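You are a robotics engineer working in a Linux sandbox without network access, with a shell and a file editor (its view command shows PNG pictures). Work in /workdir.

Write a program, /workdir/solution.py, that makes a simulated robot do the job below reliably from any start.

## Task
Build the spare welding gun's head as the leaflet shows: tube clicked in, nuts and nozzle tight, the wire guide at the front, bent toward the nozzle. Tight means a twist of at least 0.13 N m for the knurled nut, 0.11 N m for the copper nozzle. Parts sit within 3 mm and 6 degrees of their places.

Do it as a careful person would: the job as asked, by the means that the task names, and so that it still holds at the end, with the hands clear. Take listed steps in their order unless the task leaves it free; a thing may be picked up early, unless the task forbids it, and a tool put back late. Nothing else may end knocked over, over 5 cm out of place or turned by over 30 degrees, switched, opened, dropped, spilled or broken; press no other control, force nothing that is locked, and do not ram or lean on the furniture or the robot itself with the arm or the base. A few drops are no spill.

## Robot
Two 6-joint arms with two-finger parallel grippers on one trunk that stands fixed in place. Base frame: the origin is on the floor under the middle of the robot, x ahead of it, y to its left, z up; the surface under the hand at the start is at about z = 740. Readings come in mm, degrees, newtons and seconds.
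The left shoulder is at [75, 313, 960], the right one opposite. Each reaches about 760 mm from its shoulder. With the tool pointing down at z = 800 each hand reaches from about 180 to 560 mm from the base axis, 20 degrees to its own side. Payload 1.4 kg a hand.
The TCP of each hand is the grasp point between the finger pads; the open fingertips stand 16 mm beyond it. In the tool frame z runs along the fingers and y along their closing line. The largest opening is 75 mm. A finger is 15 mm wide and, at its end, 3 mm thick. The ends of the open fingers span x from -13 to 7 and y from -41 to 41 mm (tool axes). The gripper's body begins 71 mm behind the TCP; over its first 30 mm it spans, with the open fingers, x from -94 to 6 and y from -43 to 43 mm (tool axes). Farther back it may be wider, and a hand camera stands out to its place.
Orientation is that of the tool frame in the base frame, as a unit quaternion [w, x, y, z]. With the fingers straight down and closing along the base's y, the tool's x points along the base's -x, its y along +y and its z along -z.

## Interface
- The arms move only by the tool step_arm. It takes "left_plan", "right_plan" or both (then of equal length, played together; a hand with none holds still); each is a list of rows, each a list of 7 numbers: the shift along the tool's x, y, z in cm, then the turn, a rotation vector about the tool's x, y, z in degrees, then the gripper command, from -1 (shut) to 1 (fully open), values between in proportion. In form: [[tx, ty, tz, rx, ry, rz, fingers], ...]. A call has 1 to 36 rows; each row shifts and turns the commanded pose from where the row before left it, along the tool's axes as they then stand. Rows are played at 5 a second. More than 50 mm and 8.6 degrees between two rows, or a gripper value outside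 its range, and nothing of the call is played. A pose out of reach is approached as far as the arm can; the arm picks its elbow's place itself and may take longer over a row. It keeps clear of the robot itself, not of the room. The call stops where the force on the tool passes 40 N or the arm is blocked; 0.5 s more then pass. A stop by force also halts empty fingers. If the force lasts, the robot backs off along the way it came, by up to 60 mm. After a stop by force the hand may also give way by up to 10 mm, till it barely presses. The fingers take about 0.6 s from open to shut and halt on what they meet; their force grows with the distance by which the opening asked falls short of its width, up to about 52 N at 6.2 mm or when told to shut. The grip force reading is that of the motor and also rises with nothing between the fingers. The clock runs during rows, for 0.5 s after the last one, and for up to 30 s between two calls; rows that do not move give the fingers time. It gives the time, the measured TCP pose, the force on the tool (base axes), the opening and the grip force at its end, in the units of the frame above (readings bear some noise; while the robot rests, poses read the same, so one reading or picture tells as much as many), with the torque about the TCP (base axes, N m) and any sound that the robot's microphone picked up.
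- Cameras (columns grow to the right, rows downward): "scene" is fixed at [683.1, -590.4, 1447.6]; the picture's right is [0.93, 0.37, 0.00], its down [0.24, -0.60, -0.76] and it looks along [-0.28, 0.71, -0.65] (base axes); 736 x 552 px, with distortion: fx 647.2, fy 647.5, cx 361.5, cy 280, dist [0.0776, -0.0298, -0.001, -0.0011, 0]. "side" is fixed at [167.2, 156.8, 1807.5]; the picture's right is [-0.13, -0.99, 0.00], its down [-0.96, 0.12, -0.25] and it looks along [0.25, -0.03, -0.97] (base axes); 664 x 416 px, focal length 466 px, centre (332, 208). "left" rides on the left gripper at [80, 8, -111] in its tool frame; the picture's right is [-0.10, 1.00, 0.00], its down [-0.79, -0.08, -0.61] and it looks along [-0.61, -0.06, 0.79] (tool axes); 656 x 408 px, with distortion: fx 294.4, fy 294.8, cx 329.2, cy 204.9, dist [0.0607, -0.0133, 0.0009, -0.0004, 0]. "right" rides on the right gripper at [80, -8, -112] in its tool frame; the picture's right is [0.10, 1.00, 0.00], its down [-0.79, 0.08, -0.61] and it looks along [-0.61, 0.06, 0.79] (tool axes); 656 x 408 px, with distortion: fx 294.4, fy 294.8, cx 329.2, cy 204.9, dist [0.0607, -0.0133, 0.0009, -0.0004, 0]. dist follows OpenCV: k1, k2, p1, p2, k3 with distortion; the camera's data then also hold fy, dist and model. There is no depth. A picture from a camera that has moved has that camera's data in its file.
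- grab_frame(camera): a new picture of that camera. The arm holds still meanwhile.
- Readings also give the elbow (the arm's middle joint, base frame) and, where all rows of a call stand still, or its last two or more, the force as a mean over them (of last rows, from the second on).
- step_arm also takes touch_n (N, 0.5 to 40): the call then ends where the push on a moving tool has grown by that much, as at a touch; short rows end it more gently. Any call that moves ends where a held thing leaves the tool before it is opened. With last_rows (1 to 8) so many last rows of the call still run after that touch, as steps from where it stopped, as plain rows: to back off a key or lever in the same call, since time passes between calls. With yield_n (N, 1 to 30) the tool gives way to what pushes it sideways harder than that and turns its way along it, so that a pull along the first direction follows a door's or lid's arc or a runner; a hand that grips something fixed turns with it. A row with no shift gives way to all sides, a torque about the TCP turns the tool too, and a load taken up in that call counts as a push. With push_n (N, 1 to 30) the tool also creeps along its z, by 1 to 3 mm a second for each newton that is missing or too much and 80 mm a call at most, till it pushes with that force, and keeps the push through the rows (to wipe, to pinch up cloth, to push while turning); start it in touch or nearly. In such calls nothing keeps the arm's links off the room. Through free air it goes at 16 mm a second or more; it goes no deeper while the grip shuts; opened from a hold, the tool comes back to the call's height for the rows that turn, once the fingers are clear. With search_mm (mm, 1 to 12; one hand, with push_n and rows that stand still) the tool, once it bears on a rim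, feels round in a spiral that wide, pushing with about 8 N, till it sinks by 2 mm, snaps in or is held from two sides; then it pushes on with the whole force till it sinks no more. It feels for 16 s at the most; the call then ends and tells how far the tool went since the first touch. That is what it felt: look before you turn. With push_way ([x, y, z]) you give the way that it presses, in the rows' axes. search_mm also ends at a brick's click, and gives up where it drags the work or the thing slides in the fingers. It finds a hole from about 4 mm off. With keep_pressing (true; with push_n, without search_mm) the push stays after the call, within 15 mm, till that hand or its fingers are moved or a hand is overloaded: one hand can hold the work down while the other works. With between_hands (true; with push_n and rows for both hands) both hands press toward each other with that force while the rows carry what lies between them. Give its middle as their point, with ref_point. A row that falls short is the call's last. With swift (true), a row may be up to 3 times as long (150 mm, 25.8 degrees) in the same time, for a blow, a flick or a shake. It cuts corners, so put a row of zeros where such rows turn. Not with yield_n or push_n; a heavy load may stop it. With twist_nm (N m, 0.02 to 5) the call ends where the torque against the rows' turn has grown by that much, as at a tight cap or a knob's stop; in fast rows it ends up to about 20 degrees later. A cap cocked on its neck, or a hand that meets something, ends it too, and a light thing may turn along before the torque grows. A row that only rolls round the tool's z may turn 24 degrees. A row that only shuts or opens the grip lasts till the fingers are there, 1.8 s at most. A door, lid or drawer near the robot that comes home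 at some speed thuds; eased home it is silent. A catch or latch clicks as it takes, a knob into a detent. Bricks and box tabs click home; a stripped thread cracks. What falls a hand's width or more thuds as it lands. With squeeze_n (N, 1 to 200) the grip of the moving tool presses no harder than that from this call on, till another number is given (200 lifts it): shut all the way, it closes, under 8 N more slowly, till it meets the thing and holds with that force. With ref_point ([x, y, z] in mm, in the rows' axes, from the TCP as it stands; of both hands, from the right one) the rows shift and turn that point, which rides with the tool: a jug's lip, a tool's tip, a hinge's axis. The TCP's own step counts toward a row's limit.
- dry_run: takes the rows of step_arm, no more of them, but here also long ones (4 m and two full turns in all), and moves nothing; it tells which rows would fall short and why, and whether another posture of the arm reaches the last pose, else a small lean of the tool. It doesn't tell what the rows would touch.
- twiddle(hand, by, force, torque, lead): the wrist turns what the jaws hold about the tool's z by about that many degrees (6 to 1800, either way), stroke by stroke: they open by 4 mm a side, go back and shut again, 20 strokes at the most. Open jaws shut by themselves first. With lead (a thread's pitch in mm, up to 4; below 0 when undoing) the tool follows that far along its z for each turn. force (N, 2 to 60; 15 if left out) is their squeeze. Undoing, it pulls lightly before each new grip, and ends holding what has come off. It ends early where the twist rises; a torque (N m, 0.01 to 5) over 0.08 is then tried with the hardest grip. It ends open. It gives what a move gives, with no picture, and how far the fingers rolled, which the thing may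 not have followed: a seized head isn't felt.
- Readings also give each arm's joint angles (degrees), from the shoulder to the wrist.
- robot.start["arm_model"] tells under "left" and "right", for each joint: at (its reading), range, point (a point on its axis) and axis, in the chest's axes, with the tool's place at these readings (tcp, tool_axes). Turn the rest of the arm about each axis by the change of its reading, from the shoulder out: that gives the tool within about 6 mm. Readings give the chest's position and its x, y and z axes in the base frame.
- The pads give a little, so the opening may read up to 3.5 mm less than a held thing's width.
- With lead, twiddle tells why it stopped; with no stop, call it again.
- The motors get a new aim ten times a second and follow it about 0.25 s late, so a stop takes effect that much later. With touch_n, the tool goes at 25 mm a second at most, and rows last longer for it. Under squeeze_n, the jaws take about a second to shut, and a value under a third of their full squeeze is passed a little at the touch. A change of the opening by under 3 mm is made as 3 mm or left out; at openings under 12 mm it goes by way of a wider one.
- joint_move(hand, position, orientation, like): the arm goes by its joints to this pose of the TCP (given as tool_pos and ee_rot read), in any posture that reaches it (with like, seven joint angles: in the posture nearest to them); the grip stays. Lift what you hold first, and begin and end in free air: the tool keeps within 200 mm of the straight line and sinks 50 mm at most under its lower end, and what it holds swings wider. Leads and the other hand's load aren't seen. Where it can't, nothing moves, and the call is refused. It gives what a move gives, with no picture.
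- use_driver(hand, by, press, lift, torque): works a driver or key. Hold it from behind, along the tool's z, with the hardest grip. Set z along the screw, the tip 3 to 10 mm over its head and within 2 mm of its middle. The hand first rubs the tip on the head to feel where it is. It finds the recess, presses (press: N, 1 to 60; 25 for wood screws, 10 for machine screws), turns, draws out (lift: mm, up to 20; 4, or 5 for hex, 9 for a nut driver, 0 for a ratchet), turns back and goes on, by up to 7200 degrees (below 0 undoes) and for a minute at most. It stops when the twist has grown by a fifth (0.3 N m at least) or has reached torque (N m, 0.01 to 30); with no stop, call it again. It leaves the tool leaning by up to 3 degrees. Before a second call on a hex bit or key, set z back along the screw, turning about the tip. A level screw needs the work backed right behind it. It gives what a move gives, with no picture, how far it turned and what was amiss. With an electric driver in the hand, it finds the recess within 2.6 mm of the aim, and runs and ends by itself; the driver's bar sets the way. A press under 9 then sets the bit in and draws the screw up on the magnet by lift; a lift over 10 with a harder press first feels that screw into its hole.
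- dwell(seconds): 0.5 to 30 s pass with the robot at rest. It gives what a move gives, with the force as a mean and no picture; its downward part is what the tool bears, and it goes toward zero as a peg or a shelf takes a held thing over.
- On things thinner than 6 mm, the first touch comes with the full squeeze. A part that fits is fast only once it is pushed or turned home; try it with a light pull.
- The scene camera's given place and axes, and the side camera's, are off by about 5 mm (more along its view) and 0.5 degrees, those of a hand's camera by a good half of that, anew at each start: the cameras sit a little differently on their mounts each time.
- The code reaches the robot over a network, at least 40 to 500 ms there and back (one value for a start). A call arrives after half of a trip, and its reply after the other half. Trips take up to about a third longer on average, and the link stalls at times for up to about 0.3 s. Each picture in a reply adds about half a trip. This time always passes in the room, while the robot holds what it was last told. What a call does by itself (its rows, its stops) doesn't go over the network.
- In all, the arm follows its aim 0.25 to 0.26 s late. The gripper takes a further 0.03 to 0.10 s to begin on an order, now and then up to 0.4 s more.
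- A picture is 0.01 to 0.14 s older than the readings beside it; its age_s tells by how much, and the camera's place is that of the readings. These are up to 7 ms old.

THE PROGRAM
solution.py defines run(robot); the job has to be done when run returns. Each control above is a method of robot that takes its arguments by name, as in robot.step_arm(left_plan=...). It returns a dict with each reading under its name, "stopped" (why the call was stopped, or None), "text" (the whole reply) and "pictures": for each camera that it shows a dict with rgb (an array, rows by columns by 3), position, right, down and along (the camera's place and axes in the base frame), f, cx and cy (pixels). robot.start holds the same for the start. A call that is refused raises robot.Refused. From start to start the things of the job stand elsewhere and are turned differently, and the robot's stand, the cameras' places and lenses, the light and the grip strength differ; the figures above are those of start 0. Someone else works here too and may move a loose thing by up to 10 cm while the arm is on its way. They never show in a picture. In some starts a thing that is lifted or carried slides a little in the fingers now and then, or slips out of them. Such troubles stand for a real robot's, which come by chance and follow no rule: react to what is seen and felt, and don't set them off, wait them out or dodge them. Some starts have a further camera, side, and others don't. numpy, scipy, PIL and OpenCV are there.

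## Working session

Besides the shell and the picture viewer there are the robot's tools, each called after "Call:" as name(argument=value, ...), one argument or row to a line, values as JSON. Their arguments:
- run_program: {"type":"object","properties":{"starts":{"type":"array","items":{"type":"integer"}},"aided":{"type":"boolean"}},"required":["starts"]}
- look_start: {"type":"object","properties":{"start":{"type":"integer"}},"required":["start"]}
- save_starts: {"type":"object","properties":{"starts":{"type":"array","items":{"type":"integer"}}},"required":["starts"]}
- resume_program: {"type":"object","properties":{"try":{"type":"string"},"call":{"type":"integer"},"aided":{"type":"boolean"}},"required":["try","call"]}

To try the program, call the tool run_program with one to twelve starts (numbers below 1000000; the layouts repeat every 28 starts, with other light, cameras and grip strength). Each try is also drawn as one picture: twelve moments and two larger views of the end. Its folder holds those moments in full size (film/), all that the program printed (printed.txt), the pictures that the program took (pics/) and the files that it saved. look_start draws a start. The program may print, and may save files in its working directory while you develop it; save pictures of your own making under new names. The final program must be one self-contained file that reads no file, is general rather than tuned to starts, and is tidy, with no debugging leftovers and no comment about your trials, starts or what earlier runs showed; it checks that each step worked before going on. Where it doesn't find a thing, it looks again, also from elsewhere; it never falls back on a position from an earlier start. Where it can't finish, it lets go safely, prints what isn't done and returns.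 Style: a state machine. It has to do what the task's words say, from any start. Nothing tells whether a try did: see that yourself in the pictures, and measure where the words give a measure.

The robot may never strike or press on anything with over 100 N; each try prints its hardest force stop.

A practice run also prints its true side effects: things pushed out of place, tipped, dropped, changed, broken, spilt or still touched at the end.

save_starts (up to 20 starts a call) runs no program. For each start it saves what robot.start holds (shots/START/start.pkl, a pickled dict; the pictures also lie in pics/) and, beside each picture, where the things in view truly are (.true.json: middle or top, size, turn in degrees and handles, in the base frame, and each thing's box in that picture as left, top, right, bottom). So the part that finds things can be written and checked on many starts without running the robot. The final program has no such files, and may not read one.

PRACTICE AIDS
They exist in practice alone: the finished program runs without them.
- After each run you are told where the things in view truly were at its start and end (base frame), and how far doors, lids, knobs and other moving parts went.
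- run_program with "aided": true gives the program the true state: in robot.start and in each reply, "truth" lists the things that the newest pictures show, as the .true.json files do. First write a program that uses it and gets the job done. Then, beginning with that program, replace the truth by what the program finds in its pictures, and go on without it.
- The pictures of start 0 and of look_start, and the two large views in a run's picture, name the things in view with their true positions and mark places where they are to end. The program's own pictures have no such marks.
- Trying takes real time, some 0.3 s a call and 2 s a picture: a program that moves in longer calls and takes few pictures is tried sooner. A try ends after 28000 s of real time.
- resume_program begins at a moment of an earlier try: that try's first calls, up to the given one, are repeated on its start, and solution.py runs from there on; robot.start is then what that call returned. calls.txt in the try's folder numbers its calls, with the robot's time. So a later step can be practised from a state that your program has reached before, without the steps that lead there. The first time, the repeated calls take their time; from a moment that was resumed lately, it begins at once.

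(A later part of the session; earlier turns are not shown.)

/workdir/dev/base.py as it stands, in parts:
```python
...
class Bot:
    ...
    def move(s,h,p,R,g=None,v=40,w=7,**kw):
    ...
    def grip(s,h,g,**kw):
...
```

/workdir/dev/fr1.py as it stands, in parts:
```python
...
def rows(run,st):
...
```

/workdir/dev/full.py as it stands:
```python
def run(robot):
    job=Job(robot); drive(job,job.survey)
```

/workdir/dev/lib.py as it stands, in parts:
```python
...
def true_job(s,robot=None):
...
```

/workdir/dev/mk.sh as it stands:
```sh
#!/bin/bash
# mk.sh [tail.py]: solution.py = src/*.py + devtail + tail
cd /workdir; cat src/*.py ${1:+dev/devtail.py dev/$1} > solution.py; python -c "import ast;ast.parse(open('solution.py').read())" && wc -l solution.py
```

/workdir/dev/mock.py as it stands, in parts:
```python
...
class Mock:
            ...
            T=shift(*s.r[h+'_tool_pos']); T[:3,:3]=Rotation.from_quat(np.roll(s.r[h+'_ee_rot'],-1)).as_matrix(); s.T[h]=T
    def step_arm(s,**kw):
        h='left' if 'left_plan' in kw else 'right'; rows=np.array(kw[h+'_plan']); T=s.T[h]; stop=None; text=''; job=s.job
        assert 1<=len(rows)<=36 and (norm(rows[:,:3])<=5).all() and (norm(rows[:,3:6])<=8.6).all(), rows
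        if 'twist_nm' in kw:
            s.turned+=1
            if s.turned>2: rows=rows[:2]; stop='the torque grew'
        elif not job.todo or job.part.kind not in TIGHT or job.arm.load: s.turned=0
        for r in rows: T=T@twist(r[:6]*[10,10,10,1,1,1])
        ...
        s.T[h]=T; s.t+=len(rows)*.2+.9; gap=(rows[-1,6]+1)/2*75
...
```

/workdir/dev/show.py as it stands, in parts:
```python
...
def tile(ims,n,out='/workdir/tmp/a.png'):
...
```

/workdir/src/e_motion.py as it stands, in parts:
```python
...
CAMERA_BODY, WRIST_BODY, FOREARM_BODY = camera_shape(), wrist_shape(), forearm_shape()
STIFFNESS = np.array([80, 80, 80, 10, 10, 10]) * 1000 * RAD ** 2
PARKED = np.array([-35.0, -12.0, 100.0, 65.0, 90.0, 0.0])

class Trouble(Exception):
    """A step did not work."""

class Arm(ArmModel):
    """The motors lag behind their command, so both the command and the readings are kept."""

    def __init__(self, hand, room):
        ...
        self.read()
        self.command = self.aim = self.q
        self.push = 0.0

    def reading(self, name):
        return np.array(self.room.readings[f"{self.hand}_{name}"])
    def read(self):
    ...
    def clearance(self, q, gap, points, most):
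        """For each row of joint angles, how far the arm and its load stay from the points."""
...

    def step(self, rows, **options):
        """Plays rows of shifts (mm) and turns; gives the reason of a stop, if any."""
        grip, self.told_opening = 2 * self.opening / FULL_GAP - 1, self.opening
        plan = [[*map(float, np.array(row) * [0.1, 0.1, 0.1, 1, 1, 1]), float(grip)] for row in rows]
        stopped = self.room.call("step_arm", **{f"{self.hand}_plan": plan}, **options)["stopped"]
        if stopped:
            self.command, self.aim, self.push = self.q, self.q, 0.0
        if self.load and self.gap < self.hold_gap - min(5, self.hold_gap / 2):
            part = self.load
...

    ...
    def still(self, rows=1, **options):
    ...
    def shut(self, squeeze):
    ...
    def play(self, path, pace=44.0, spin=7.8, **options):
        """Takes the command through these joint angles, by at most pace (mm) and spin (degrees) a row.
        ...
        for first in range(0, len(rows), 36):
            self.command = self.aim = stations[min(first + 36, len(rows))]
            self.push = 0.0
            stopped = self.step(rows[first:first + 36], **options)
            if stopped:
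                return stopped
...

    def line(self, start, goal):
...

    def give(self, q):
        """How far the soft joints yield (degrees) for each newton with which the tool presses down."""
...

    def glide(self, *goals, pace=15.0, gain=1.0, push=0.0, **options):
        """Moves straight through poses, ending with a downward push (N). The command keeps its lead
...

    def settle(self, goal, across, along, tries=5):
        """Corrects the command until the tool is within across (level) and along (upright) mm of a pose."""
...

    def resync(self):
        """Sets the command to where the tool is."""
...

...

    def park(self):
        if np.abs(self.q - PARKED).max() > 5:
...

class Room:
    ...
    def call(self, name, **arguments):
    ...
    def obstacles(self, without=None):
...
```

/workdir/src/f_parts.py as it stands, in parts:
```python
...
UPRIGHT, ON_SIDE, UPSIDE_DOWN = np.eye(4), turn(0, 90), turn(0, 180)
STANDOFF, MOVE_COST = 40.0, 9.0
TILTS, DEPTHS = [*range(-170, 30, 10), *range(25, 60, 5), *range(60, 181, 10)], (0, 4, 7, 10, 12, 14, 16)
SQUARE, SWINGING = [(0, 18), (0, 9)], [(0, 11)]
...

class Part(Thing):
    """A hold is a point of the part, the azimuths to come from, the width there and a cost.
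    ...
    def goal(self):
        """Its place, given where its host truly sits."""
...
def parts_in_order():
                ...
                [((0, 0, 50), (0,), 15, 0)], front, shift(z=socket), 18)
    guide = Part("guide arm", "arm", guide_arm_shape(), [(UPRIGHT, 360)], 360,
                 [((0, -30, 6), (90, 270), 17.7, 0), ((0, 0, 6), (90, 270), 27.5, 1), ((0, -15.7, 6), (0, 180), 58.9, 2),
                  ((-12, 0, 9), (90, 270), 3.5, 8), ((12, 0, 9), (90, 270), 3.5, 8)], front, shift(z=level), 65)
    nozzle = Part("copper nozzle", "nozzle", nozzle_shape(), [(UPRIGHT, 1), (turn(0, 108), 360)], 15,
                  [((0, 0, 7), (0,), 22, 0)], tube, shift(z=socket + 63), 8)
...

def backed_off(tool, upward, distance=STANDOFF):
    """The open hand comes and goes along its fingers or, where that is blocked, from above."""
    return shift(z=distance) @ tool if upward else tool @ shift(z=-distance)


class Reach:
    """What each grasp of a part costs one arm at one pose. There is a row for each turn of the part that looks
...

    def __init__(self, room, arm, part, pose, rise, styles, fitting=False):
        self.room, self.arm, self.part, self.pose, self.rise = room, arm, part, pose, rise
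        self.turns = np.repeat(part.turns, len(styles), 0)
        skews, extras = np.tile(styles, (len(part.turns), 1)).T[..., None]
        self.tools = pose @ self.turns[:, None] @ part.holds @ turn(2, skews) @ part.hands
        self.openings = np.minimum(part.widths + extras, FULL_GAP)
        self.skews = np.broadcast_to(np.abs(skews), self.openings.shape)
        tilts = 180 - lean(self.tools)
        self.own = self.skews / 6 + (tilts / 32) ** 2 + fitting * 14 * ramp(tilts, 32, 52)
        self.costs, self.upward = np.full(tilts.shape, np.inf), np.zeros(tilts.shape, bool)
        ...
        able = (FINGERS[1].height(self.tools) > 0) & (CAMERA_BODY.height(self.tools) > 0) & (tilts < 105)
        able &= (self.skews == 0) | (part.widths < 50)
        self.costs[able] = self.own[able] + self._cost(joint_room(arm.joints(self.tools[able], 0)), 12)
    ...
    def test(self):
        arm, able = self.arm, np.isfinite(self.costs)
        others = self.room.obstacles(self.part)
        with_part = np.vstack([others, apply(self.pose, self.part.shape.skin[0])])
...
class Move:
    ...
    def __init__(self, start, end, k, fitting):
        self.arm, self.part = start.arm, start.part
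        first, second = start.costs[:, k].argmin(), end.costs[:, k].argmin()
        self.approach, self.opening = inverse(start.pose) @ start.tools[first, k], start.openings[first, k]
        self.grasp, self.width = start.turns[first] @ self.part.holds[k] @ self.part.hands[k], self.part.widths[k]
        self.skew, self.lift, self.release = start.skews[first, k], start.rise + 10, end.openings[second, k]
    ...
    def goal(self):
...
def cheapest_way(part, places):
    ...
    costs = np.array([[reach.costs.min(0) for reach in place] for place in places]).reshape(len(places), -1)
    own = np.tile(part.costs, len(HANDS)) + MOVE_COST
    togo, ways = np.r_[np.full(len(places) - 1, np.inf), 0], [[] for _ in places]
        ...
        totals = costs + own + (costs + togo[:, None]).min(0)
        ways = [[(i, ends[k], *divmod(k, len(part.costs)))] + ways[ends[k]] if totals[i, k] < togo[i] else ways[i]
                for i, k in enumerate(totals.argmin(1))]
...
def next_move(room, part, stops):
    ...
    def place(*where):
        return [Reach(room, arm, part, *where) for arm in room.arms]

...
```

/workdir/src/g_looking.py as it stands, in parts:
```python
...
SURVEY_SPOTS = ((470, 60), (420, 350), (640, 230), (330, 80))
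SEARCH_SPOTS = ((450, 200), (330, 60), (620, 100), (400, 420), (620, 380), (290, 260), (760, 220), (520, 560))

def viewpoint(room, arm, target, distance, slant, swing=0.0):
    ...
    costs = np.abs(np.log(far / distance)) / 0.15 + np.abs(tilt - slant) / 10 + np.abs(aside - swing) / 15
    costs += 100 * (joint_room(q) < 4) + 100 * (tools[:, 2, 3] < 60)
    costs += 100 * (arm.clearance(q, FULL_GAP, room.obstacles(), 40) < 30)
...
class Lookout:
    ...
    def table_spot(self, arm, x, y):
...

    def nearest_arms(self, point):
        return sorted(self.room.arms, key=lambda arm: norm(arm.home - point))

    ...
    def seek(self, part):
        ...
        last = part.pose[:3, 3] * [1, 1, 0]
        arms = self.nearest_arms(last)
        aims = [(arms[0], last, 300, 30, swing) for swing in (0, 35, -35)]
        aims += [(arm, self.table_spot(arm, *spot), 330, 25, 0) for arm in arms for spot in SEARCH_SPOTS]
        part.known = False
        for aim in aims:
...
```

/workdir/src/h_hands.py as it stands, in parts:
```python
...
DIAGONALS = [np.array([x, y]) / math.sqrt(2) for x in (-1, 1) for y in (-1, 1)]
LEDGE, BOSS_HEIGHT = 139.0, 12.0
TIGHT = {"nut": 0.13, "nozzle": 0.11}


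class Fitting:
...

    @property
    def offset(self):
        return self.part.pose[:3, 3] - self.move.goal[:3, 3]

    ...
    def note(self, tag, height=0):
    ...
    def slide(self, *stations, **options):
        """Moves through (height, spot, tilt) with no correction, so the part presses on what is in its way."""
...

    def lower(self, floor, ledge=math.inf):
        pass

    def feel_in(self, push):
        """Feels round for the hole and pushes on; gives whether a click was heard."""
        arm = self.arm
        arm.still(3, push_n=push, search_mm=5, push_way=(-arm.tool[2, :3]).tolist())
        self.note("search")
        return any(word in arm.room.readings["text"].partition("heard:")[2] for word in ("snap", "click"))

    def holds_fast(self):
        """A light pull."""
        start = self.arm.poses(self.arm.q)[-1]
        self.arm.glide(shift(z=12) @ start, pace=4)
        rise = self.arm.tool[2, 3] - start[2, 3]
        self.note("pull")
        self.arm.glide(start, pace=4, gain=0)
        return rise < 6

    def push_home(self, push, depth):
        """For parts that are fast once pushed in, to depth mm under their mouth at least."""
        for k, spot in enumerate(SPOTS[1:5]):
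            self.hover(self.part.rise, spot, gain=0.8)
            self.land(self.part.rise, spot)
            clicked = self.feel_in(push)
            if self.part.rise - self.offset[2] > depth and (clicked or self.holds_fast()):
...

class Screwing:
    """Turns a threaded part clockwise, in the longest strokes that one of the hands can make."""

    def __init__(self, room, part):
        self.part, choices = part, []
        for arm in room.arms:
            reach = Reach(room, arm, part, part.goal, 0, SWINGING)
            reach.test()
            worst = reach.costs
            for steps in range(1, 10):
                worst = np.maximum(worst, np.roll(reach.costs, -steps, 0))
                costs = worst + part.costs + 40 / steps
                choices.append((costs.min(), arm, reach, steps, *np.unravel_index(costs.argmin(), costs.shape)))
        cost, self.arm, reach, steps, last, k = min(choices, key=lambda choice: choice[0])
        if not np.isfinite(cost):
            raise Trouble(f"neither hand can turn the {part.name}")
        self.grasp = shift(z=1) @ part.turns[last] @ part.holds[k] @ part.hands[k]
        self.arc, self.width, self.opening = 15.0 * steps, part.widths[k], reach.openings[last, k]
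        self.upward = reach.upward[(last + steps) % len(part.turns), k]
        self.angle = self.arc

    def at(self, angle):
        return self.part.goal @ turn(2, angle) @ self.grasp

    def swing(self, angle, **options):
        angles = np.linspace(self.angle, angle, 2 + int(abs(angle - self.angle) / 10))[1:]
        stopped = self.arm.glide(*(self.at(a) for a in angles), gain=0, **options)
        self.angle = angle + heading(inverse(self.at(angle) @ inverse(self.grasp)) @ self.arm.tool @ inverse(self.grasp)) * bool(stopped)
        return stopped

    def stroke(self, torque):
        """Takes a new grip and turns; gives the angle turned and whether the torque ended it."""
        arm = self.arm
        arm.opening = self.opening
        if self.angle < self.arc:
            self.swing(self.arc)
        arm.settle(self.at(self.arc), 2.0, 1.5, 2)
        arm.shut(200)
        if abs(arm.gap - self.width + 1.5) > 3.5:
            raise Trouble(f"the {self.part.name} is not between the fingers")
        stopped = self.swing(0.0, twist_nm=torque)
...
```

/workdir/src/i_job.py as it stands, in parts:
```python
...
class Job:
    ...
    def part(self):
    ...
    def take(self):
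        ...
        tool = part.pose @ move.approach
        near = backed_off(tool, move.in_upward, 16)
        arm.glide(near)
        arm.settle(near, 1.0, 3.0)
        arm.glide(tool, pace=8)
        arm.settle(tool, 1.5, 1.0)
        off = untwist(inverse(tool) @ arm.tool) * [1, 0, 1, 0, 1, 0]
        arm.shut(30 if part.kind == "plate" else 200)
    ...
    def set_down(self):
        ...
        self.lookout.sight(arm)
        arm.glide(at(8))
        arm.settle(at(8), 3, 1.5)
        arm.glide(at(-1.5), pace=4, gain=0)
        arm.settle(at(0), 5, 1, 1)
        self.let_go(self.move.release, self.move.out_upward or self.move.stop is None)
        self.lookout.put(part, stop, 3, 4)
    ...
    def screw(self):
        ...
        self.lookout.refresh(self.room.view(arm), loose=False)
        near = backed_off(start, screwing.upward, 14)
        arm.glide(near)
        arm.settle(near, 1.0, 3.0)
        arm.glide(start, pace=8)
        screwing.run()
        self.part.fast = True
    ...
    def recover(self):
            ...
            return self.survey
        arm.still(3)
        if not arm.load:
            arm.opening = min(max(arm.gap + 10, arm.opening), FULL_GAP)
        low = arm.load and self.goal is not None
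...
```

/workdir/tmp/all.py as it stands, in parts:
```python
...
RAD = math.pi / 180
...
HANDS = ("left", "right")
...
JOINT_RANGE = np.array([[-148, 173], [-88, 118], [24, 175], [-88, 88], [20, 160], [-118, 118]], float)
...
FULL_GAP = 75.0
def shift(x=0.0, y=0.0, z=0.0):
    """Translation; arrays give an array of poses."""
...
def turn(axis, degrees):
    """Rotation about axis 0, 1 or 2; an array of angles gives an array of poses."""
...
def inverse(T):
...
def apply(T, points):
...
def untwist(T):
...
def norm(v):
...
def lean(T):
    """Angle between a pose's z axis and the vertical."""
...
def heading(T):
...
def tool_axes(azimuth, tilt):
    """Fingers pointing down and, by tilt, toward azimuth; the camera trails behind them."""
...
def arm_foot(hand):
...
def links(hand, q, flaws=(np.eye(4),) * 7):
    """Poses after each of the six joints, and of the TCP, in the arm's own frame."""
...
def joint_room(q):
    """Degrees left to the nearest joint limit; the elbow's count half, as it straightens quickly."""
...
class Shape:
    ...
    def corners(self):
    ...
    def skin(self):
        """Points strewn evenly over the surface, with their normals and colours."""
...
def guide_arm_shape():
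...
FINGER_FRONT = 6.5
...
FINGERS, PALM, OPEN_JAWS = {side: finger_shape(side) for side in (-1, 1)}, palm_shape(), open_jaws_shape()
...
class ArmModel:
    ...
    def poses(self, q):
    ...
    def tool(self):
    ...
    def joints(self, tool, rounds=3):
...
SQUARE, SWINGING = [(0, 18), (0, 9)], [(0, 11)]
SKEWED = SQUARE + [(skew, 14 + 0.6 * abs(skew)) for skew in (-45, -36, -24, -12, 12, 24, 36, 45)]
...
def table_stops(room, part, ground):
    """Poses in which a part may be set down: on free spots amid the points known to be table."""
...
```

```bash
cd /workdir; cp -r src tmp/src_ctx5; python - <<'E'
import re
def sub(f,a,b,n=1):
    s=open(f).read(); assert s.count(a)>=1,(f,a); assert n!=1 or s.count(a)==1,(f,a,s.count(a)); open(f,'w').write(s.replace(a,b))
f='src/e_motion.py'
sub(f,"PARKED = np.array([-35.0, -12.0, 100.0, 65.0, 90.0, 0.0])","PARKED = np.array([-20.0, -12.0, 100.0, 65.0, 90.0, 0.0])\nSTANDOFF = 40.0")
sub(f,'''class Arm(ArmModel):''','''def backed_off(tool, upward, distance=STANDOFF):
    """The open hand comes and goes along its fingers or, where that is blocked, from above."""
    return shift(z=distance) @ tool if upward else tool @ shift(z=-distance)


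class Arm(ArmModel):''')
sub(f,'''    def step(self, rows, **options):
        """Plays rows of shifts (mm) and turns; gives the reason of a stop, if any."""
        grip, self.told_opening = 2 * self.opening / FULL_GAP - 1, self.opening
        plan = [[*map(float, np.array(row) * [0.1, 0.1, 0.1, 1, 1, 1]), float(grip)] for row in rows]
        stopped = self.room.call("step_arm", **{f"{self.hand}_plan": plan}, **options)["stopped"]
        if stopped:
            self.command, self.aim, self.push = self.q, self.q, 0.0
''','''    def step(self, rows, command=None, **options):
        """Plays rows of shifts (mm) and turns, which end at command; gives the reason of a stop, if any."""
        grip, self.told_opening = 2 * self.opening / FULL_GAP - 1, self.opening
        plan = [[*map(float, np.array(row) * [0.1, 0.1, 0.1, 1, 1, 1]), float(grip)] for row in rows]
        stopped = self.room.call("step_arm", **{f"{self.hand}_plan": plan}, **options)["stopped"]
        if stopped or command is not None:
            self.command = self.aim = self.q if stopped else command
''')
sub(f,'''        self.command = self.aim = self.q
        self.push = 0.0

    def reading''','''        self.command = self.aim = self.q

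    def reading''')
sub(f,'''            self.command = self.aim = stations[min(first + 36, len(rows))]
            self.push = 0.0
            stopped = self.step(rows[first:first + 36], **options)
''','''            stopped = self.step(rows[first:first + 36], stations[min(first + 36, len(rows))], **options)
''')
s=open(f).read()
a=s.index("    def give(self, q):"); b=s.index("    def settle(")
s=s[:a]+'''    def glide(self, *goals, pace=15.0, gain=1.0, **options):
        """Moves straight through poses. The command keeps its lead over the last aim, and makes up for
        a share (gain) of what the tool has fallen short of that aim."""
        start = self.aim + gain * (self.q - self.aim)
        stations = (self.poses(start)[-1],) + goals
        path = np.vstack([self.line(a, b)[1:] for a, b in zip(stations, goals)])
        stopped = self.play(path + self.command - start, pace, **options)
        if not stopped:
            self.aim = path[-1]
        return stopped

'''+s[b:]
a=s.index("    def resync(self):"); b=s.index("    def park(self):")
s=s[:a]+'''    def advance(self, goal, upward, slack):
        """Closes in on a pose in steps, since the joints lag evenly as long as they keep their way.
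        Slack is the sideways error (mm) with which the fingers still pass the part."""
        for distance in (28, 17, 9, 4, 0):
            station = backed_off(goal, upward, distance)
            if self.glide(station, pace=8, gain=0.8) or (distance < 9 and norm((self.tool - station)[:3, 3]) > 6.5):
                raise Trouble(f"something is in the way of the {self.hand} hand")
            for _ in range(4 * (distance == 17)):
                if abs(untwist(inverse(station) @ self.tool)[1]) > slack:
                    self.glide(station, gain=0.7)
        self.settle(goal, 2.5, 1.5, 2)

    def resync(self):
        """Sets the command to where the tool is, which also ends a push."""
        T = arm_foot(self.hand) @ links(self.hand, self.q)[-1]
        self.command = self.aim = self.q
        self.room.call("joint_move", hand=self.hand, position=T[:3, 3].tolist(),
                       orientation=np.roll(Rotation.from_matrix(T[:3, :3]).as_quat(), 1).tolist(),
                       like=np.insert(self.q, 2, 0).tolist())

    def ways_up(self, q):
        """Ways to gain height, each with a cost: at the shoulder, perhaps after rising straight."""
        risen = self.joints(shift(z=45) @ self.poses(q)[-1])
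        return [(lift + cost, [*knots, np.clip(knots[-1] + np.array([0, -1, 0, 0.8, 0, 0]) * lift, *JOINT_RANGE.T)])
                for cost, knots in [(0, [q])] + [(20, [q, risen])] * int(joint_room(risen) > 1) for lift in (0, 6, 13, 22, 33)]

    def route(self, goal):
        """The lowest way to these joint angles that stays clear of everything."""
        points = self.room.obstacles()
        gap = self.gap if self.load else max(self.gap, self.opening)
        ways = [(a + b, up + down[::-1]) for a, up in self.ways_up(self.q) for b, down in self.ways_up(goal)]
        best = (-np.inf, None)
        for _, knots in sorted(ways, key=lambda way: way[0]):
            path = np.vstack([np.linspace(a, b, 2 + int(np.abs(b - a).max() / 2)) for a, b in zip(knots, knots[1:])])
            tips = self.poses(path)[-1][:, :3, 3]
            gaps = np.minimum(self.clearance(path, gap, points, 30), self.height(path, gap))
            wanted = np.minimum(gaps[0] + 0.2 * norm(tips - tips[0]), gaps[-1] + 0.2 * norm(tips - tips[-1])) - 2
            spare = (gaps - np.minimum(wanted, 25)).min()
            best = max(best, (spare, knots[1:]), key=lambda b: b[0])
            if spare >= 0:
                break
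        if best[0] < -8:
            raise Trouble(f"no clear way for the {self.hand} arm")
        return best[1]

    def travel(self, goal):
        """Only one arm is over the table at a time."""
        if goal is not PARKED:
            self.room.arms[1 - HANDS.index(self.hand)].park()
        if self.play(self.route(goal)):
            raise Trouble(f"the {self.hand} arm was stopped on its way")

'''+s[b:]
s=s.replace("STIFFNESS = np.array([80, 80, 80, 10, 10, 10]) * 1000 * RAD ** 2\n","")
open(f,'w').write(s)

f='src/f_parts.py'
s=open(f).read()
a=s.index("class Part(Thing):"); b=s.index("    @property\n    def goal(self):\n        \"\"\"Its place")
s=s[:a]+'''class Grasps:
    """Ways to hold a part. Each has a frame on the part, the tool's pose in that frame, a width and a cost."""

    def __init__(self, ways):
        self.holds, self.hands, self.widths, self.costs = (np.array(column) for column in zip(*ways))


def carrying_grasps(holds):
    """A hold is a point of the part, the azimuths to come from, the width there and a cost."""
    grasps = Grasps([(shift(*point), tool_axes(azimuth, tilt) @ shift(x=2, z=-depth), width, cost + 0.25 * depth)
                     for point, azimuths, width, cost in holds for azimuth in azimuths for tilt in TILTS for depth in DEPTHS])
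    lifts = 2.2 - FINGERS[1].height(grasps.holds @ grasps.hands)
    lifts *= (lifts > 0) & (lifts < 5) & (norm(grasps.hands[:, :3, 3]) > 13)
    grasps.hands, grasps.costs = shift(z=lifts) @ grasps.hands, grasps.costs + 0.25 * lifts
    return grasps


def turning_grasps(height, width):
    """The fingers reach down to a height on a round part, with their lowest edge across its axis."""
    tilts = np.arange(-20, 91, 5)
    hands = tool_axes(0, tilts) @ shift(-FINGER_FRONT * np.minimum(tilts / 45, 1), 0, np.maximum(tilts - 45, 0) / 6)
    return Grasps([(shift(z=height), shift(z=-FINGERS[1].height(hand)) @ hand, width, 0) for hand in hands])


class Part(Thing):
    """The part goes to place, on its host, by sinking from rise mm above it; it looks the same when
    turned by period."""

    def __init__(self, name, kind, shape, rests, period, holds, host, place, rise):
        super().__init__(name, shape, [(shift(z=-shape.height(pose)) @ pose, p) for pose, p in rests])
        self.kind, self.host, self.place, self.rise = kind, host, place, rise
        self.turns, self.grasps = turn(2, np.arange(0, 360, period)), carrying_grasps(holds)
        self.fast = kind in ("plate", "arm")

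'''+s[b:]
a=s.index("def backed_off("); b=s.index("class Reach:")
s=s[:a]+s[b:]
s=s.replace("STANDOFF, MOVE_COST = 40.0, 9.0","MOVE_COST = 9.0")
open(f,'w').write(s)
sub(f,'''    def __init__(self, room, arm, part, pose, rise, styles, fitting=False):
        self.room, self.arm, self.part, self.pose, self.rise = room, arm, part, pose, rise
''','''    def __init__(self, arm, part, grasps, pose, rise, styles, fitting=False):
        self.arm, self.part, self.pose, self.rise = arm, part, pose, rise
''')
sub(f,"part.holds @ turn(2, skews) @ part.hands","grasps.holds @ turn(2, skews) @ grasps.hands")
sub(f,"np.minimum(part.widths + extras, FULL_GAP)","np.minimum(grasps.widths + extras, FULL_GAP)")
sub(f,"self.own = self.skews / 6 + (tilts / 32) ** 2","self.own = self.skews / 6 + 1.5 * (extras < 10) + (tilts / 32) ** 2")
sub(f,"(part.widths < 50)","(grasps.widths < 50)")
sub(f,"others = self.room.obstacles(self.part)","others = arm.room.obstacles(self.part)")
sub(f,'''        self.arm, self.part = start.arm, start.part
''','''        self.arm, self.part, grasps = start.arm, start.part, start.part.grasps
''')
sub(f,"self.part.holds[k] @ self.part.hands[k], self.part.widths[k]","grasps.holds[k] @ grasps.hands[k], grasps.widths[k]")
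sub(f,"np.tile(part.costs, len(HANDS))","np.tile(part.grasps.costs, len(HANDS))")
sub(f,"divmod(k, len(part.costs))","divmod(k, len(part.grasps.costs))")
sub(f,"Reach(room, arm, part, *where)","Reach(arm, part, part.grasps, *where)")

f='src/g_looking.py'
sub(f,"SEARCH_SPOTS = ((450, 200), (330, 60), (620, 100), (400, 420), (620, 380), (290, 260), (760, 220), (520, 560))",
 "SEARCH_SPOTS = [np.array([x, y, 0.0]) for x in (-400, -220, -40, 140, 320, 470) for y in (-190, -20, 150)]\nWALL_SIDE = -470.0")
sub(f,"100 * (tools[:, 2, 3] < 60)","100 * (tools[:, 2, 3] < 60) + 100 * (tools[:, 0, 3] < WALL_SIDE)")
sub(f,'''        arms = self.nearest_arms(last)
        aims = [(arms[0], last, 300, 30, swing) for swing in (0, 35, -35)]
        aims += [(arm, self.table_spot(arm, *spot), 330, 25, 0) for arm in arms for spot in SEARCH_SPOTS]
''','''        aims = [(self.nearest_arm(last), last, 300, 30, swing) for swing in (0, 35, -35)]
        aims += [(self.nearest_arm(spot), spot, 330, 25, 0) for spot in sorted(SEARCH_SPOTS, key=lambda s: norm(s - last))]
''')
sub(f,'''    def nearest_arms(self, point):
        return sorted(self.room.arms, key=lambda arm: norm(arm.home - point))''','''    def nearest_arm(self, point):
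        return min(self.room.arms, key=lambda arm: norm(arm.home - point))''')

f='src/h_hands.py'
s=open(f).read()
s=s.replace('''LEDGE, BOSS_HEIGHT = 139.0, 12.0
TIGHT = {"nut": 0.13, "nozzle": 0.11}
''','''ROCKING = ((1.5, 0), (2.2, 1.5), (3, -1.5), (3.8, 1.5), (4.6, -1.5), (5.4, 1.5))
LEDGE, BOSS_HEIGHT = 139.0, 12.0
TIGHT = {"nut": 0.13, "nozzle": 0.11}
KNURLS = {"nut": (15.5, 20), "nozzle": (2, 22)}


def leaning(height, corner, tilt, yaw=0.0):
    """A station in which the part bears and leans toward one of its corners."""
    return height, 8 * corner, (-tilt * corner[1], tilt * corner[0], yaw)
''')
s=s.replace('''    def lower(self, floor, ledge=math.inf):
        pass
''','''    def lower(self, floor, ledge=None):
        """Slides the part down to a height. It leans to pass the ledge where the studs get thicker;
        where it sticks it is rocked, toward each corner in turn."""
        aim = self.offset[2]
        if ledge is not None:
            aim = ledge - 8
            self.slide(*(leaning(height, DIAGONALS[0], 3.5) for height in (self.offset[2], aim)), pace=3, spin=2)
        for k in range(24):
            height = self.offset[2]
            self.note("lower", aim)
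            if height > max(aim + 5.5, floor + 3.5):
                self.slide(*(leaning(aim, DIAGONALS[k % 4], *way) for way in ROCKING), pace=5, spin=1.2)
            elif aim > floor - 2.5:
                aim = max(min(height, aim) - 12, floor - 2.5)
                self.slide((aim,), pace=4)
            else:
                return
        raise Trouble(f"the {self.part.name} sticks on its way down")
''')
a=s.index("    def feel_in(self, push):"); b=s.index("    def push_home(")
s=s[:a]+'''    def feel_in(self, push):
        """Feels round for the hole and pushes on; gives whether a click was heard."""
        arm = self.arm
        stopped = arm.still(3, push_n=push, search_mm=5, push_way=(-arm.tool[2, :3]).tolist())
        heard = arm.room.readings["text"].partition("heard:")[2]
        self.note("search")
        if not stopped:
            arm.resync()
        self.note("resync")
        return "snap" in heard or "click" in heard

    def holds_fast(self):
        """A light pull."""
        start = self.arm.tool
        self.arm.glide(shift(z=22) @ start, pace=4)
        rise = self.arm.tool[2, 3] - start[2, 3]
        self.note("pull")
        if rise < 8:
            self.arm.glide(start, pace=4, gain=0)
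        return rise < 8

'''+s[b:]
a=s.index("class Screwing:")
s=s[:a]+'''class Screwing:
    """Turns a threaded part clockwise, in the longest strokes that one of the hands can make.
    The open hand swings back at a height that is clear, and dips to grip."""

    DIP = 3.5

    def __init__(self, room, part):
        self.part, grasps, choices = part, turning_grasps(*KNURLS[part.kind]), []
        for arm in room.arms:
            reach = Reach(arm, part, grasps, part.goal, 0, SWINGING)
            reach.test()
            worst = reach.costs
            for steps in range(1, 10):
                worst = np.maximum(worst, np.roll(reach.costs, -steps, 0))
                choices.append((worst.min() + 40 / steps, arm, reach, steps, *np.unravel_index(worst.argmin(), worst.shape)))
        cost, self.arm, reach, steps, last, k = min(choices, key=lambda choice: choice[0])
        if not np.isfinite(cost):
            raise Trouble(f"neither hand can turn the {part.name}")
        self.grasp = shift(z=-self.DIP) @ part.turns[last] @ grasps.holds[k] @ grasps.hands[k]
        self.arc, self.width, self.opening = 15.0 * steps, grasps.widths[k], reach.openings[last, k]
        self.upward = reach.upward[(last + steps) % len(part.turns), k]
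        self.angle = self.arc

    def at(self, angle, lift=0.0):
        return self.part.goal @ shift(z=lift) @ turn(2, angle) @ self.grasp

    def swing(self, angle, hop=0.0, **options):
        angles = np.linspace(self.angle, angle, 2 + int(abs(angle - self.angle) / 10))[1:]
        stopped = self.arm.glide(*(self.at(a, hop * (a != angle)) for a in angles), gain=0, **options)
        self.angle = angle + heading(inverse(self.at(angle) @ inverse(self.grasp)) @ self.arm.tool @ inverse(self.grasp)) * bool(stopped)
        return stopped or ""

    def stroke(self, torque):
        """Takes a new grip and turns; gives the angle turned and whether the torque ended it."""
        arm = self.arm
        arm.opening = self.opening
        if self.angle < self.arc:
            self.swing(self.arc, self.DIP)
        arm.settle(self.at(self.arc), 2.0, 1.5, 2)
        arm.shut(200)
        if abs(arm.gap - self.width + 1.5) > 3.5:
            raise Trouble(f"the {self.part.name} is not between the fingers")
        stopped = self.swing(0.0, twist_nm=torque)
        if stopped and "torque" not in stopped:
            raise Trouble(f"the hand lost the {self.part.name} or was stopped while turning it")
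        return self.arc - self.angle, bool(stopped)

    def run(self):
        """Spins the part down, tightens it, and proves that it then bears more than the twist asked."""
        for _ in range(int(4500 / self.arc)):
            if self.stroke(0.1)[1]:
                self.stroke(0.2)
                angle, stopped = self.stroke(TIGHT[self.part.kind] + 0.02)
                if stopped and angle < 30:
                    return
        raise Trouble(f"the {self.part.name} does not get tight")
'''
open(f,'w').write(s)

f='src/i_job.py'
sub(f,'''        near = backed_off(tool, move.in_upward, 16)
        arm.glide(near)
        arm.settle(near, 1.0, 3.0)
        arm.glide(tool, pace=8)
        arm.settle(tool, 1.5, 1.0)
''','''        arm.advance(tool, move.in_upward, np.clip((move.opening - move.width) / 6, 0.7, 2))
''')
sub(f,'''        near = backed_off(start, screwing.upward, 14)
        arm.glide(near)
        arm.settle(near, 1.0, 3.0)
        arm.glide(start, pace=8)
''','''        arm.advance(start, screwing.upward, 2)
''')
sub(f,'''        arm.glide(at(8))
        arm.settle(at(8), 3, 1.5)
        arm.glide(at(-1.5), pace=4, gain=0)
        arm.settle(at(0), 5, 1, 1)
''','''        for height in (14, 6, -1):
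            arm.glide(at(height), pace=5, gain=0.8)
        arm.settle(at(0), 5, 1.5, 1)
''')
sub(f,'''        arm.still(3)
        if not arm.load:
''','''        arm.resync()
        arm.still(3)
        if not arm.load and arm.gap > 1.5:
''')
E
sed -i 's/^Arm.give=.*//' dev/mock.py
python - <<'E'
s=open('/workdir/dev/mock.py').read()
s=s.replace("    def step_arm(s,**kw):","    def joint_move(s,**kw): return dict(s.r)\n    def step_arm(s,**kw):").replace("if s.turned>2: rows=rows[:2]","if s.turned>2: rows=rows[:1]")
open('/workdir/dev/mock.py','w').write(s)
E
cd /workdir; export OMP_NUM_THREADS=1; (time python dev/mock.py 0 14 > tmp/m1.txt 2>&1 & python dev/mock.py 22 4 > tmp/m2.txt 2>&1; wait); cat tmp/m1.txt tmp/m2.txt; grep -h -E "screwing|width" tmp/trace0.txt
```

```text
0 ['end: calls 247 t=509.5000000000014 real=42 todo 0']
14 ['end: calls 478 t=459.50000000000136 real=85 todo 0']
22 ['[162] Trouble in plan: neither hand can take the guide arm.', '[165] Trouble in plan: neither hand can take the guide arm.', '[168] Trouble in plan: neither hand can take the guide arm.', '[171] Trouble in plan: neither hand can take the guide arm.', '[174] Trouble in plan: neither hand can take the guide arm.', '[177] Trouble in plan: neither hand can take the guide arm.', '[180] Trouble in plan: neither hand can take the guide arm.', '[183] Trouble in plan: neither hand can take the guide arm.', '[186] Trouble in plan: neither hand can take the guide arm.', 'Not done: guide arm.', 'Not done: copper nozzle.', 'Not done: wire guide.', 'end: calls 187 t=365.7000000000006 real=154 todo 3']
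4 ['end: calls 416 t=463.90000000000117 real=200 todo 0']
  left width 40 open 58 skew 0.0 tilt 20->20 tcp [-3.6 0.0 21.7] FIT at [-234.0 -144.0 -0.1] lean 0
  left width 40 open 58 skew 0.0 tilt 25->25 tcp [8.6 -0.0 19.7] FIT at [-193.0 40.0 -0.1] lean 0
  left width 40 open 58 skew 0.0 tilt 25->25 tcp [7.7 -0.0 19.4] FIT at [-332.0 5.0 -0.2] lean 0
  left width 40 open 58 skew 0.0 tilt 30->30 tcp [-8.7 0.0 19.3] FIT at [-291.0 116.0 -0.1] lean 0
  left width 40 open 58 skew 0.0 tilt 20->20 tcp [-7.4 0.0 20.4] FIT at [-105.0 -130.0 -0.1] lean 0
  left width 20 open 38 skew 0 tilt 20->20 tcp [3.7 -3.7 23.7] FIT at [-119.0 -50.0 0.0] lean 0
  screwing left arc 135.0 tilt 40 tip 12.0
  left width 20 open 38 skew 0 tilt 25->25 tcp [2.5 2.5 21.8] FIT at [-19.0 -120.0 0.0] lean 0
  screwing left arc 120.0 tilt 40 tip 12.0
  right width 15 open 33 skew 0 tilt 35->35 tcp [1.6 -0.4 48.9] FIT at [250.0 -15.0 7.5] lean 0
  left width 17.7 open 36 skew 0.0 tilt 20->20 tcp [0.0 -22.6 20.4] STAGE [-100.0 -120.0] at [-100.8 51.5 0.0] lean 0
  left width 17.7 open 36 skew 0.0 tilt 20->20 tcp [-0.0 -37.4 20.4] FIT at [-100.0 -120.0 0.0] lean 0
  right width 22 open 40 skew 0 tilt 28->80 tcp [0.0 7.2 6.2] FIT at [328.9 -103.7 14.7] lean 108
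  screwing left arc 120.0 tilt 45 tip -1.5
  right width 12.5 open 30 skew 0 tilt 35->35 tcp [-0.0 -9.7 39.3] FIT at [250.0 54.6 8.0] lean 0
  right width 40 open 58 skew 0.0 tilt 20->20 tcp [-7.4 0.0 20.4] FIT at [29.0 -101.0 -0.1] lean 0
  right width 40 open 58 skew 0.0 tilt 40->40 tcp [11.8 -0.0 18.6] FIT at [-142.0 93.0 -0.1] lean 0
  right width 40 open 58 skew 0.0 tilt 40->40 tcp [10.5 -0.0 18.6] FIT at [-3.0 121.0 -0.2] lean 0
  right width 72 open 75 skew 0.0 tilt 30->30 tcp [-0.0 -8.7 19.3] FIT at [-143.0 -13.0 -0.1] lean 0
  left width 40 open 58 skew 0.0 tilt 45->45 tcp [11.3 -0.0 18.1] FIT at [-312.0 27.0 -0.1] lean 0
  right width 20 open 38 skew 0 tilt 25->25 tcp [-0.9 3.4 21.8] FIT at [-130.0 -125.0 0.0] lean 0
  screwing right arc 120.0 tilt 35 tip 12.0
  right width 20 open 38 skew 0 tilt 20->20 tcp [4.6 2.6 23.7] FIT at [-21.0 -151.0 0.0] lean 0
  screwing right arc 135.0 tilt 35 tip 12.0
  right width 15 open 33 skew 0 tilt 25->25 tcp [-1.6 -0.9 49.2] FIT at [250.0 -15.0 7.5] lean 0
  right width 17.7 open 36 skew 0.0 tilt 20->20 tcp [-0.0 -37.4 20.4] FIT at [110.8 -45.0 0.0] lean 0
  right width 22 open 40 skew 0 tilt 25->25 tcp [8.6 -0.0 20.7] FIT at [164.0 -88.0 0.0] lean 0
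  screwing right arc 120.0 tilt 45 tip -1.5
  right width 12.5 open 30 skew 0 tilt 25->25 tcp [-0.0 -6.9 39.0] FIT at [250.0 54.6 8.0] lean 0
real	1m25.707s
user	1m24.898s
sys	0m0.211s
```

```bash
cd /workdir; cat > tmp/q4.py <<'E'
exec(open('/workdir/dev/lib.py').read())
j=true_job(22); L=j.lookout; room=j.room
for p in L.parts[:8]: p.node.pose=p.goal; p.fitted=True
g=L.parts[8]; print(g.pose[:3,3],heading(g.pose),apply(inverse(room.base.pose),g.pose[:3,3]), 'gun',inverse(room.base.pose)[:3,3])
for name,pose,rise,st,fit in (('start',g.pose,0,SKEWED,False),('goal',g.goal,g.rise,SQUARE,True)):
  for arm in room.arms:
    r=Reach(arm,g,g.grasps,pose,rise,st,fit); a=np.isfinite(r.costs).any(0).sum(); r.test(); c=r.costs.min(0)
    k=np.argsort(c)[:4]
    print(name,arm.hand,a,np.isfinite(c).sum(),[(round(c[i],1),g.grasps.widths[i],round(180-lean(g.grasps.hands[i])),g.grasps.hands[i][:3,3].round().tolist()) for i in k if np.isfinite(c[i])])
print([(t.name,t.pose[:3,3].round().tolist()) for t in room.things])
E
python tmp/q4.py
```

```text
[149.26  28.76   0.  ] -102.0 [526.76 -31.26 740.  ] gun [498. 118. 740.]
start left 156 0 []
start right 146 10 [(np.float64(7.7), np.float64(3.5), 30, [0.0, 10.0, 13.0]), (np.float64(7.7), np.float64(3.5), 35, [0.0, 11.0, 12.0]), (np.float64(7.8), np.float64(3.5), 35, [0.0, 10.0, 10.0]), (np.float64(8.5), np.float64(3.5), 25, [0.0, 9.0, 14.0])]
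goal left 476 164 [(np.float64(3.0), np.float64(17.7), 25, [-0.0, -9.0, 14.0]), (np.float64(3.0), np.float64(17.7), 25, [-0.0, -8.0, 13.0]), (np.float64(3.0), np.float64(17.7), 30, [-0.0, -10.0, 13.0]), (np.float64(3.1), np.float64(17.7), 25, [-0.0, -7.0, 10.0])]
goal right 281 65 [(np.float64(20.3), np.float64(17.7), 50, [-0.0, -10.0, 6.0]), (np.float64(20.3), np.float64(17.7), 50, [-0.0, -9.0, 5.0]), (np.float64(20.3), np.float64(17.7), 50, [-0.0, -7.0, 3.0]), (np.float64(20.4), np.float64(17.7), 50, [-0.0, -14.0, 11.0])]
[('gun', [0.0, 0.0, 0.0]), ('leaflet', [50.0, 231.0, 0.0]), ('block', [250.0, 20.0, 0.0]), ('stand', [0.0, 0.0, 0.0]), ('collimator lens', [0.0, 0.0, 82.0]), ('focus lens', [0.0, 0.0, 94.0]), ('seal frame', [0.0, 0.0, 106.0]), ('cover glass', [0.0, 0.0, 115.0]), ('front plate', [0.0, 0.0, 127.0]), ('knurled nut', [-26.0, 0.0, 139.0]), ('knurled nut', [26.0, 0.0, 139.0]), ('scale tube', [0.0, 0.0, 133.0]), ('guide arm', [149.0, 29.0, 0.0]), ('copper nozzle', [227.0, -70.0, 0.0]), ('wire guide', [250.0, 55.0, 8.0])]
```

View /workdir/shots/22/pics/000_scene.png

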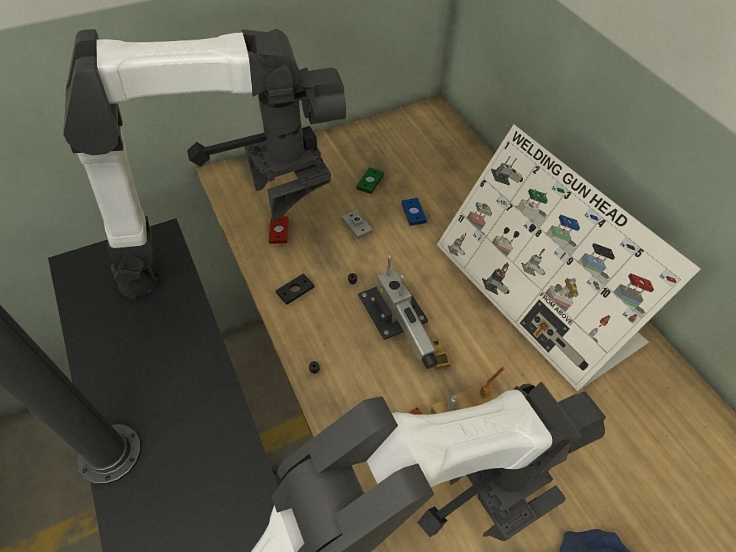

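```bash
cd /workdir; cat >> tmp/q4.py <<'E'
arm=room.arms[1]; r=Reach(arm,g,g.grasps,g.pose,0,SKEWED); r.test(); ks=np.flatnonzero(np.isfinite(r.costs.min(0))); print(ks,[ (r.costs[:,k].argmin(), g.grasps.holds[k][:3,3].tolist()) for k in ks])
for P in table_stops(room,g,L.ground):
    out=[]
    for st in (SQUARE[:1],SQUARE):
        s=Reach(arm,g,g.grasps,P,10,st); s.test(); out.append(s.costs.min(0)[ks].min().round(1))
    print(P[:2,3],round(heading(P)),out)
E
python tmp/q4.py | tail -58 | awk 'NR<4 || !/inf.*inf/'
```

```text
goal left 476 164 [(np.float64(3.0), np.float64(17.7), 25, [-0.0, -9.0, 14.0]), (np.float64(3.0), np.float64(17.7), 25, [-0.0, -8.0, 13.0]), (np.float64(3.0), np.float64(17.7), 30, [-0.0, -10.0, 13.0]), (np.float64(3.1), np.float64(17.7), 25, [-0.0, -7.0, 10.0])]
goal right 281 65 [(np.float64(20.3), np.float64(17.7), 50, [-0.0, -10.0, 6.0]), (np.float64(20.3), np.float64(17.7), 50, [-0.0, -9.0, 5.0]), (np.float64(20.3), np.float64(17.7), 50, [-0.0, -7.0, 3.0]), (np.float64(20.4), np.float64(17.7), 50, [-0.0, -14.0, 11.0])]
[('gun', [0.0, 0.0, 0.0]), ('leaflet', [50.0, 231.0, 0.0]), ('block', [250.0, 20.0, 0.0]), ('stand', [0.0, 0.0, 0.0]), ('collimator lens', [0.0, 0.0, 82.0]), ('focus lens', [0.0, 0.0, 94.0]), ('seal frame', [0.0, 0.0, 106.0]), ('cover glass', [0.0, 0.0, 115.0]), ('front plate', [0.0, 0.0, 127.0]), ('knurled nut', [-26.0, 0.0, 139.0]), ('knurled nut', [26.0, 0.0, 139.0]), ('scale tube', [0.0, 0.0, 133.0]), ('guide arm', [149.0, 29.0, 0.0]), ('copper nozzle', [227.0, -70.0, 0.0]), ('wire guide', [250.0, 55.0, 8.0])]
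[2098 2099 2105 2106 2112 2113 2119 2120 2126 2127] [(np.int64(5), [-12.0, 0.0, 9.0]), (np.int64(5), [-12.0, 0.0, 9.0]), (np.int64(5), [-12.0, 0.0, 9.0]), (np.int64(5), [-12.0, 0.0, 9.0]), (np.int64(5), [-12.0, 0.0, 9.0]), (np.int64(5), [-12.0, 0.0, 9.0]), (np.int64(5), [-12.0, 0.0, 9.0]), (np.int64(5), [-12.0, 0.0, 9.0]), (np.int64(5), [-12.0, 0.0, 9.0]), (np.int64(5), [-12.0, 0.0, 9.0])]
```

```bash
cd /workdir; sed -i '/^for P in table_stops/,$d' tmp/q4.py; cat >> tmp/q4.py <<'E'
pts=g.shape.skin[0]
for k in ks[:4]:
  for sk in (0,-12,-24):
    T=g.grasps.holds[k]@turn(2,sk)@g.grasps.hands[k]
    print(k,sk,[[round(FINGERS[s].clearance((T@shift(y=s*gap/2))[None],pts,12)[0],1) for s in (-1,1)] for gap in (3.5,12.5,21.5,24.7)],FINGERS[1].height(T).round(1))
E
python tmp/q4.py | tail -12
```

```text
2098 0 [[np.float64(-0.0), np.float64(-0.1)], [np.float64(4.5), np.float64(0.6)], [np.float64(9.0), np.float64(0.6)], [np.float64(10.6), np.float64(0.7)]] 4.2
2098 -12 [[np.float64(-1.1), np.float64(-0.6)], [np.float64(2.2), np.float64(2.0)], [np.float64(6.2), np.float64(1.2)], [np.float64(7.8), np.float64(1.2)]] 4.2
2098 -24 [[np.float64(-1.5), np.float64(-1.1)], [np.float64(0.2), np.float64(1.7)], [np.float64(3.8), np.float64(0.2)], [np.float64(5.2), np.float64(-0.0)]] 4.2
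2099 0 [[np.float64(-0.0), np.float64(-0.1)], [np.float64(4.5), np.float64(0.6)], [np.float64(9.0), np.float64(0.6)], [np.float64(10.6), np.float64(0.7)]] 6.1
2099 -12 [[np.float64(-1.1), np.float64(-0.6)], [np.float64(2.2), np.float64(2.0)], [np.float64(6.2), np.float64(2.7)], [np.float64(7.8), np.float64(2.7)]] 6.1
2099 -24 [[np.float64(-1.5), np.float64(-1.1)], [np.float64(0.2), np.float64(2.1)], [np.float64(3.8), np.float64(1.7)], [np.float64(5.2), np.float64(0.3)]] 6.1
2105 0 [[np.float64(-0.0), np.float64(-0.1)], [np.float64(4.5), np.float64(0.0)], [np.float64(9.0), np.float64(0.2)], [np.float64(10.6), np.float64(0.7)]] 3.6
2105 -12 [[np.float64(-1.1), np.float64(-0.6)], [np.float64(2.2), np.float64(1.5)], [np.float64(6.2), np.float64(1.7)], [np.float64(7.8), np.float64(1.7)]] 3.6
2105 -24 [[np.float64(-1.5), np.float64(-1.1)], [np.float64(-0.1), np.float64(1.8)], [np.float64(3.8), np.float64(0.6)], [np.float64(5.2), np.float64(0.0)]] 3.6
2106 0 [[np.float64(-0.0), np.float64(-0.1)], [np.float64(4.5), np.float64(0.0)], [np.float64(9.0), np.float64(0.2)], [np.float64(10.6), np.float64(0.7)]] 5.4
2106 -12 [[np.float64(-1.1), np.float64(-0.6)], [np.float64(2.2), np.float64(1.5)], [np.float64(6.2), np.float64(2.2)], [np.float64(7.8), np.float64(3.1)]] 5.4
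2106 -24 [[np.float64(-1.5), np.float64(-1.1)], [np.float64(-0.1), np.float64(2.2)], [np.float64(3.8), np.float64(1.9)], [np.float64(5.2), np.float64(0.4)]] 5.4
```

```bash
cd /workdir; python - <<'E'
def sub(f,a,b):
    s=open(f).read(); assert s.count(a)==1,(f,a,s.count(a)); open(f,'w').write(s.replace(a,b))
f='src/f_parts.py'
sub(f,'''    guide = Part("guide arm", "arm", guide_arm_shape(), [(UPRIGHT, 360)], 360,
                 [((0, -30, 6), (90, 270), 17.7, 0), ((0, 0, 6), (90, 270), 27.5, 1), ((0, -15.7, 6), (0, 180), 58.9, 2),
                  ((-12, 0, 9), (90, 270), 3.5, 8), ((12, 0, 9), (90, 270), 3.5, 8)], front, shift(z=level), 65)
''','''    walls = [(apply(turn(2, side), (12, -2 * way, 9)), (side + 90 * way,), 3.5, 8) for side in (0, 90, 180) for way in (-1, 1)]
    guide = Part("guide arm", "arm", guide_arm_shape(), [(UPRIGHT, 360)], 360,
                 [((0, -30, 6), (90, 270), 17.7, 0), ((0, 0, 6), (90, 270), 27.5, 1), ((0, -15.7, 6), (0, 180), 58.9, 2)] + walls,
                 front, shift(z=level), 65)
''')
E
export OMP_NUM_THREADS=1; python dev/mock.py 22; grep -E "width" tmp/trace22.txt | tail -6; dev/mk.sh full.py
```

```text
22 ['[162] Trouble in plan: neither hand can take the guide arm.', '[165] Trouble in plan: neither hand can take the guide arm.', '[168] Trouble in plan: neither hand can take the guide arm.', '[171] Trouble in plan: neither hand can take the guide arm.', '[174] Trouble in plan: neither hand can take the guide arm.', '[177] Trouble in plan: neither hand can take the guide arm.', '[180] Trouble in plan: neither hand can take the guide arm.', '[183] Trouble in plan: neither hand can take the guide arm.', '[186] Trouble in plan: neither hand can take the guide arm.', 'Not done: guide arm.', 'Not done: copper nozzle.', 'Not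 done: wire guide.', 'end: calls 187 t=365.7000000000006 real=158 todo 3']
  left width 40 open 58 skew 0.0 tilt 10->10 tcp [0.8 0.0 20.6] FIT at [-129.0 -163.0 -0.2] lean 0
  left width 40 open 58 skew 0.0 tilt 10->10 tcp [-0.8 0.0 22.1] FIT at [-297.0 -137.0 -0.1] lean 0
  left width 40 open 58 skew 0.0 tilt 10->10 tcp [-0.8 0.0 22.1] FIT at [-237.0 30.0 -0.1] lean 0
  left width 20 open 38 skew 0 tilt 20->20 tcp [-0.4 0.4 22.3] FIT at [63.0 -199.0 0.0] lean 0
  left width 20 open 38 skew 0 tilt 20->20 tcp [-0.0 -3.2 22.1] FIT at [-96.0 -46.0 0.0] lean 0
  left width 15 open 33 skew 0 tilt 35->35 tcp [-1.2 -1.2 48.9] FIT at [250.0 -15.0 7.5] lean 0
2009 solution.py
```

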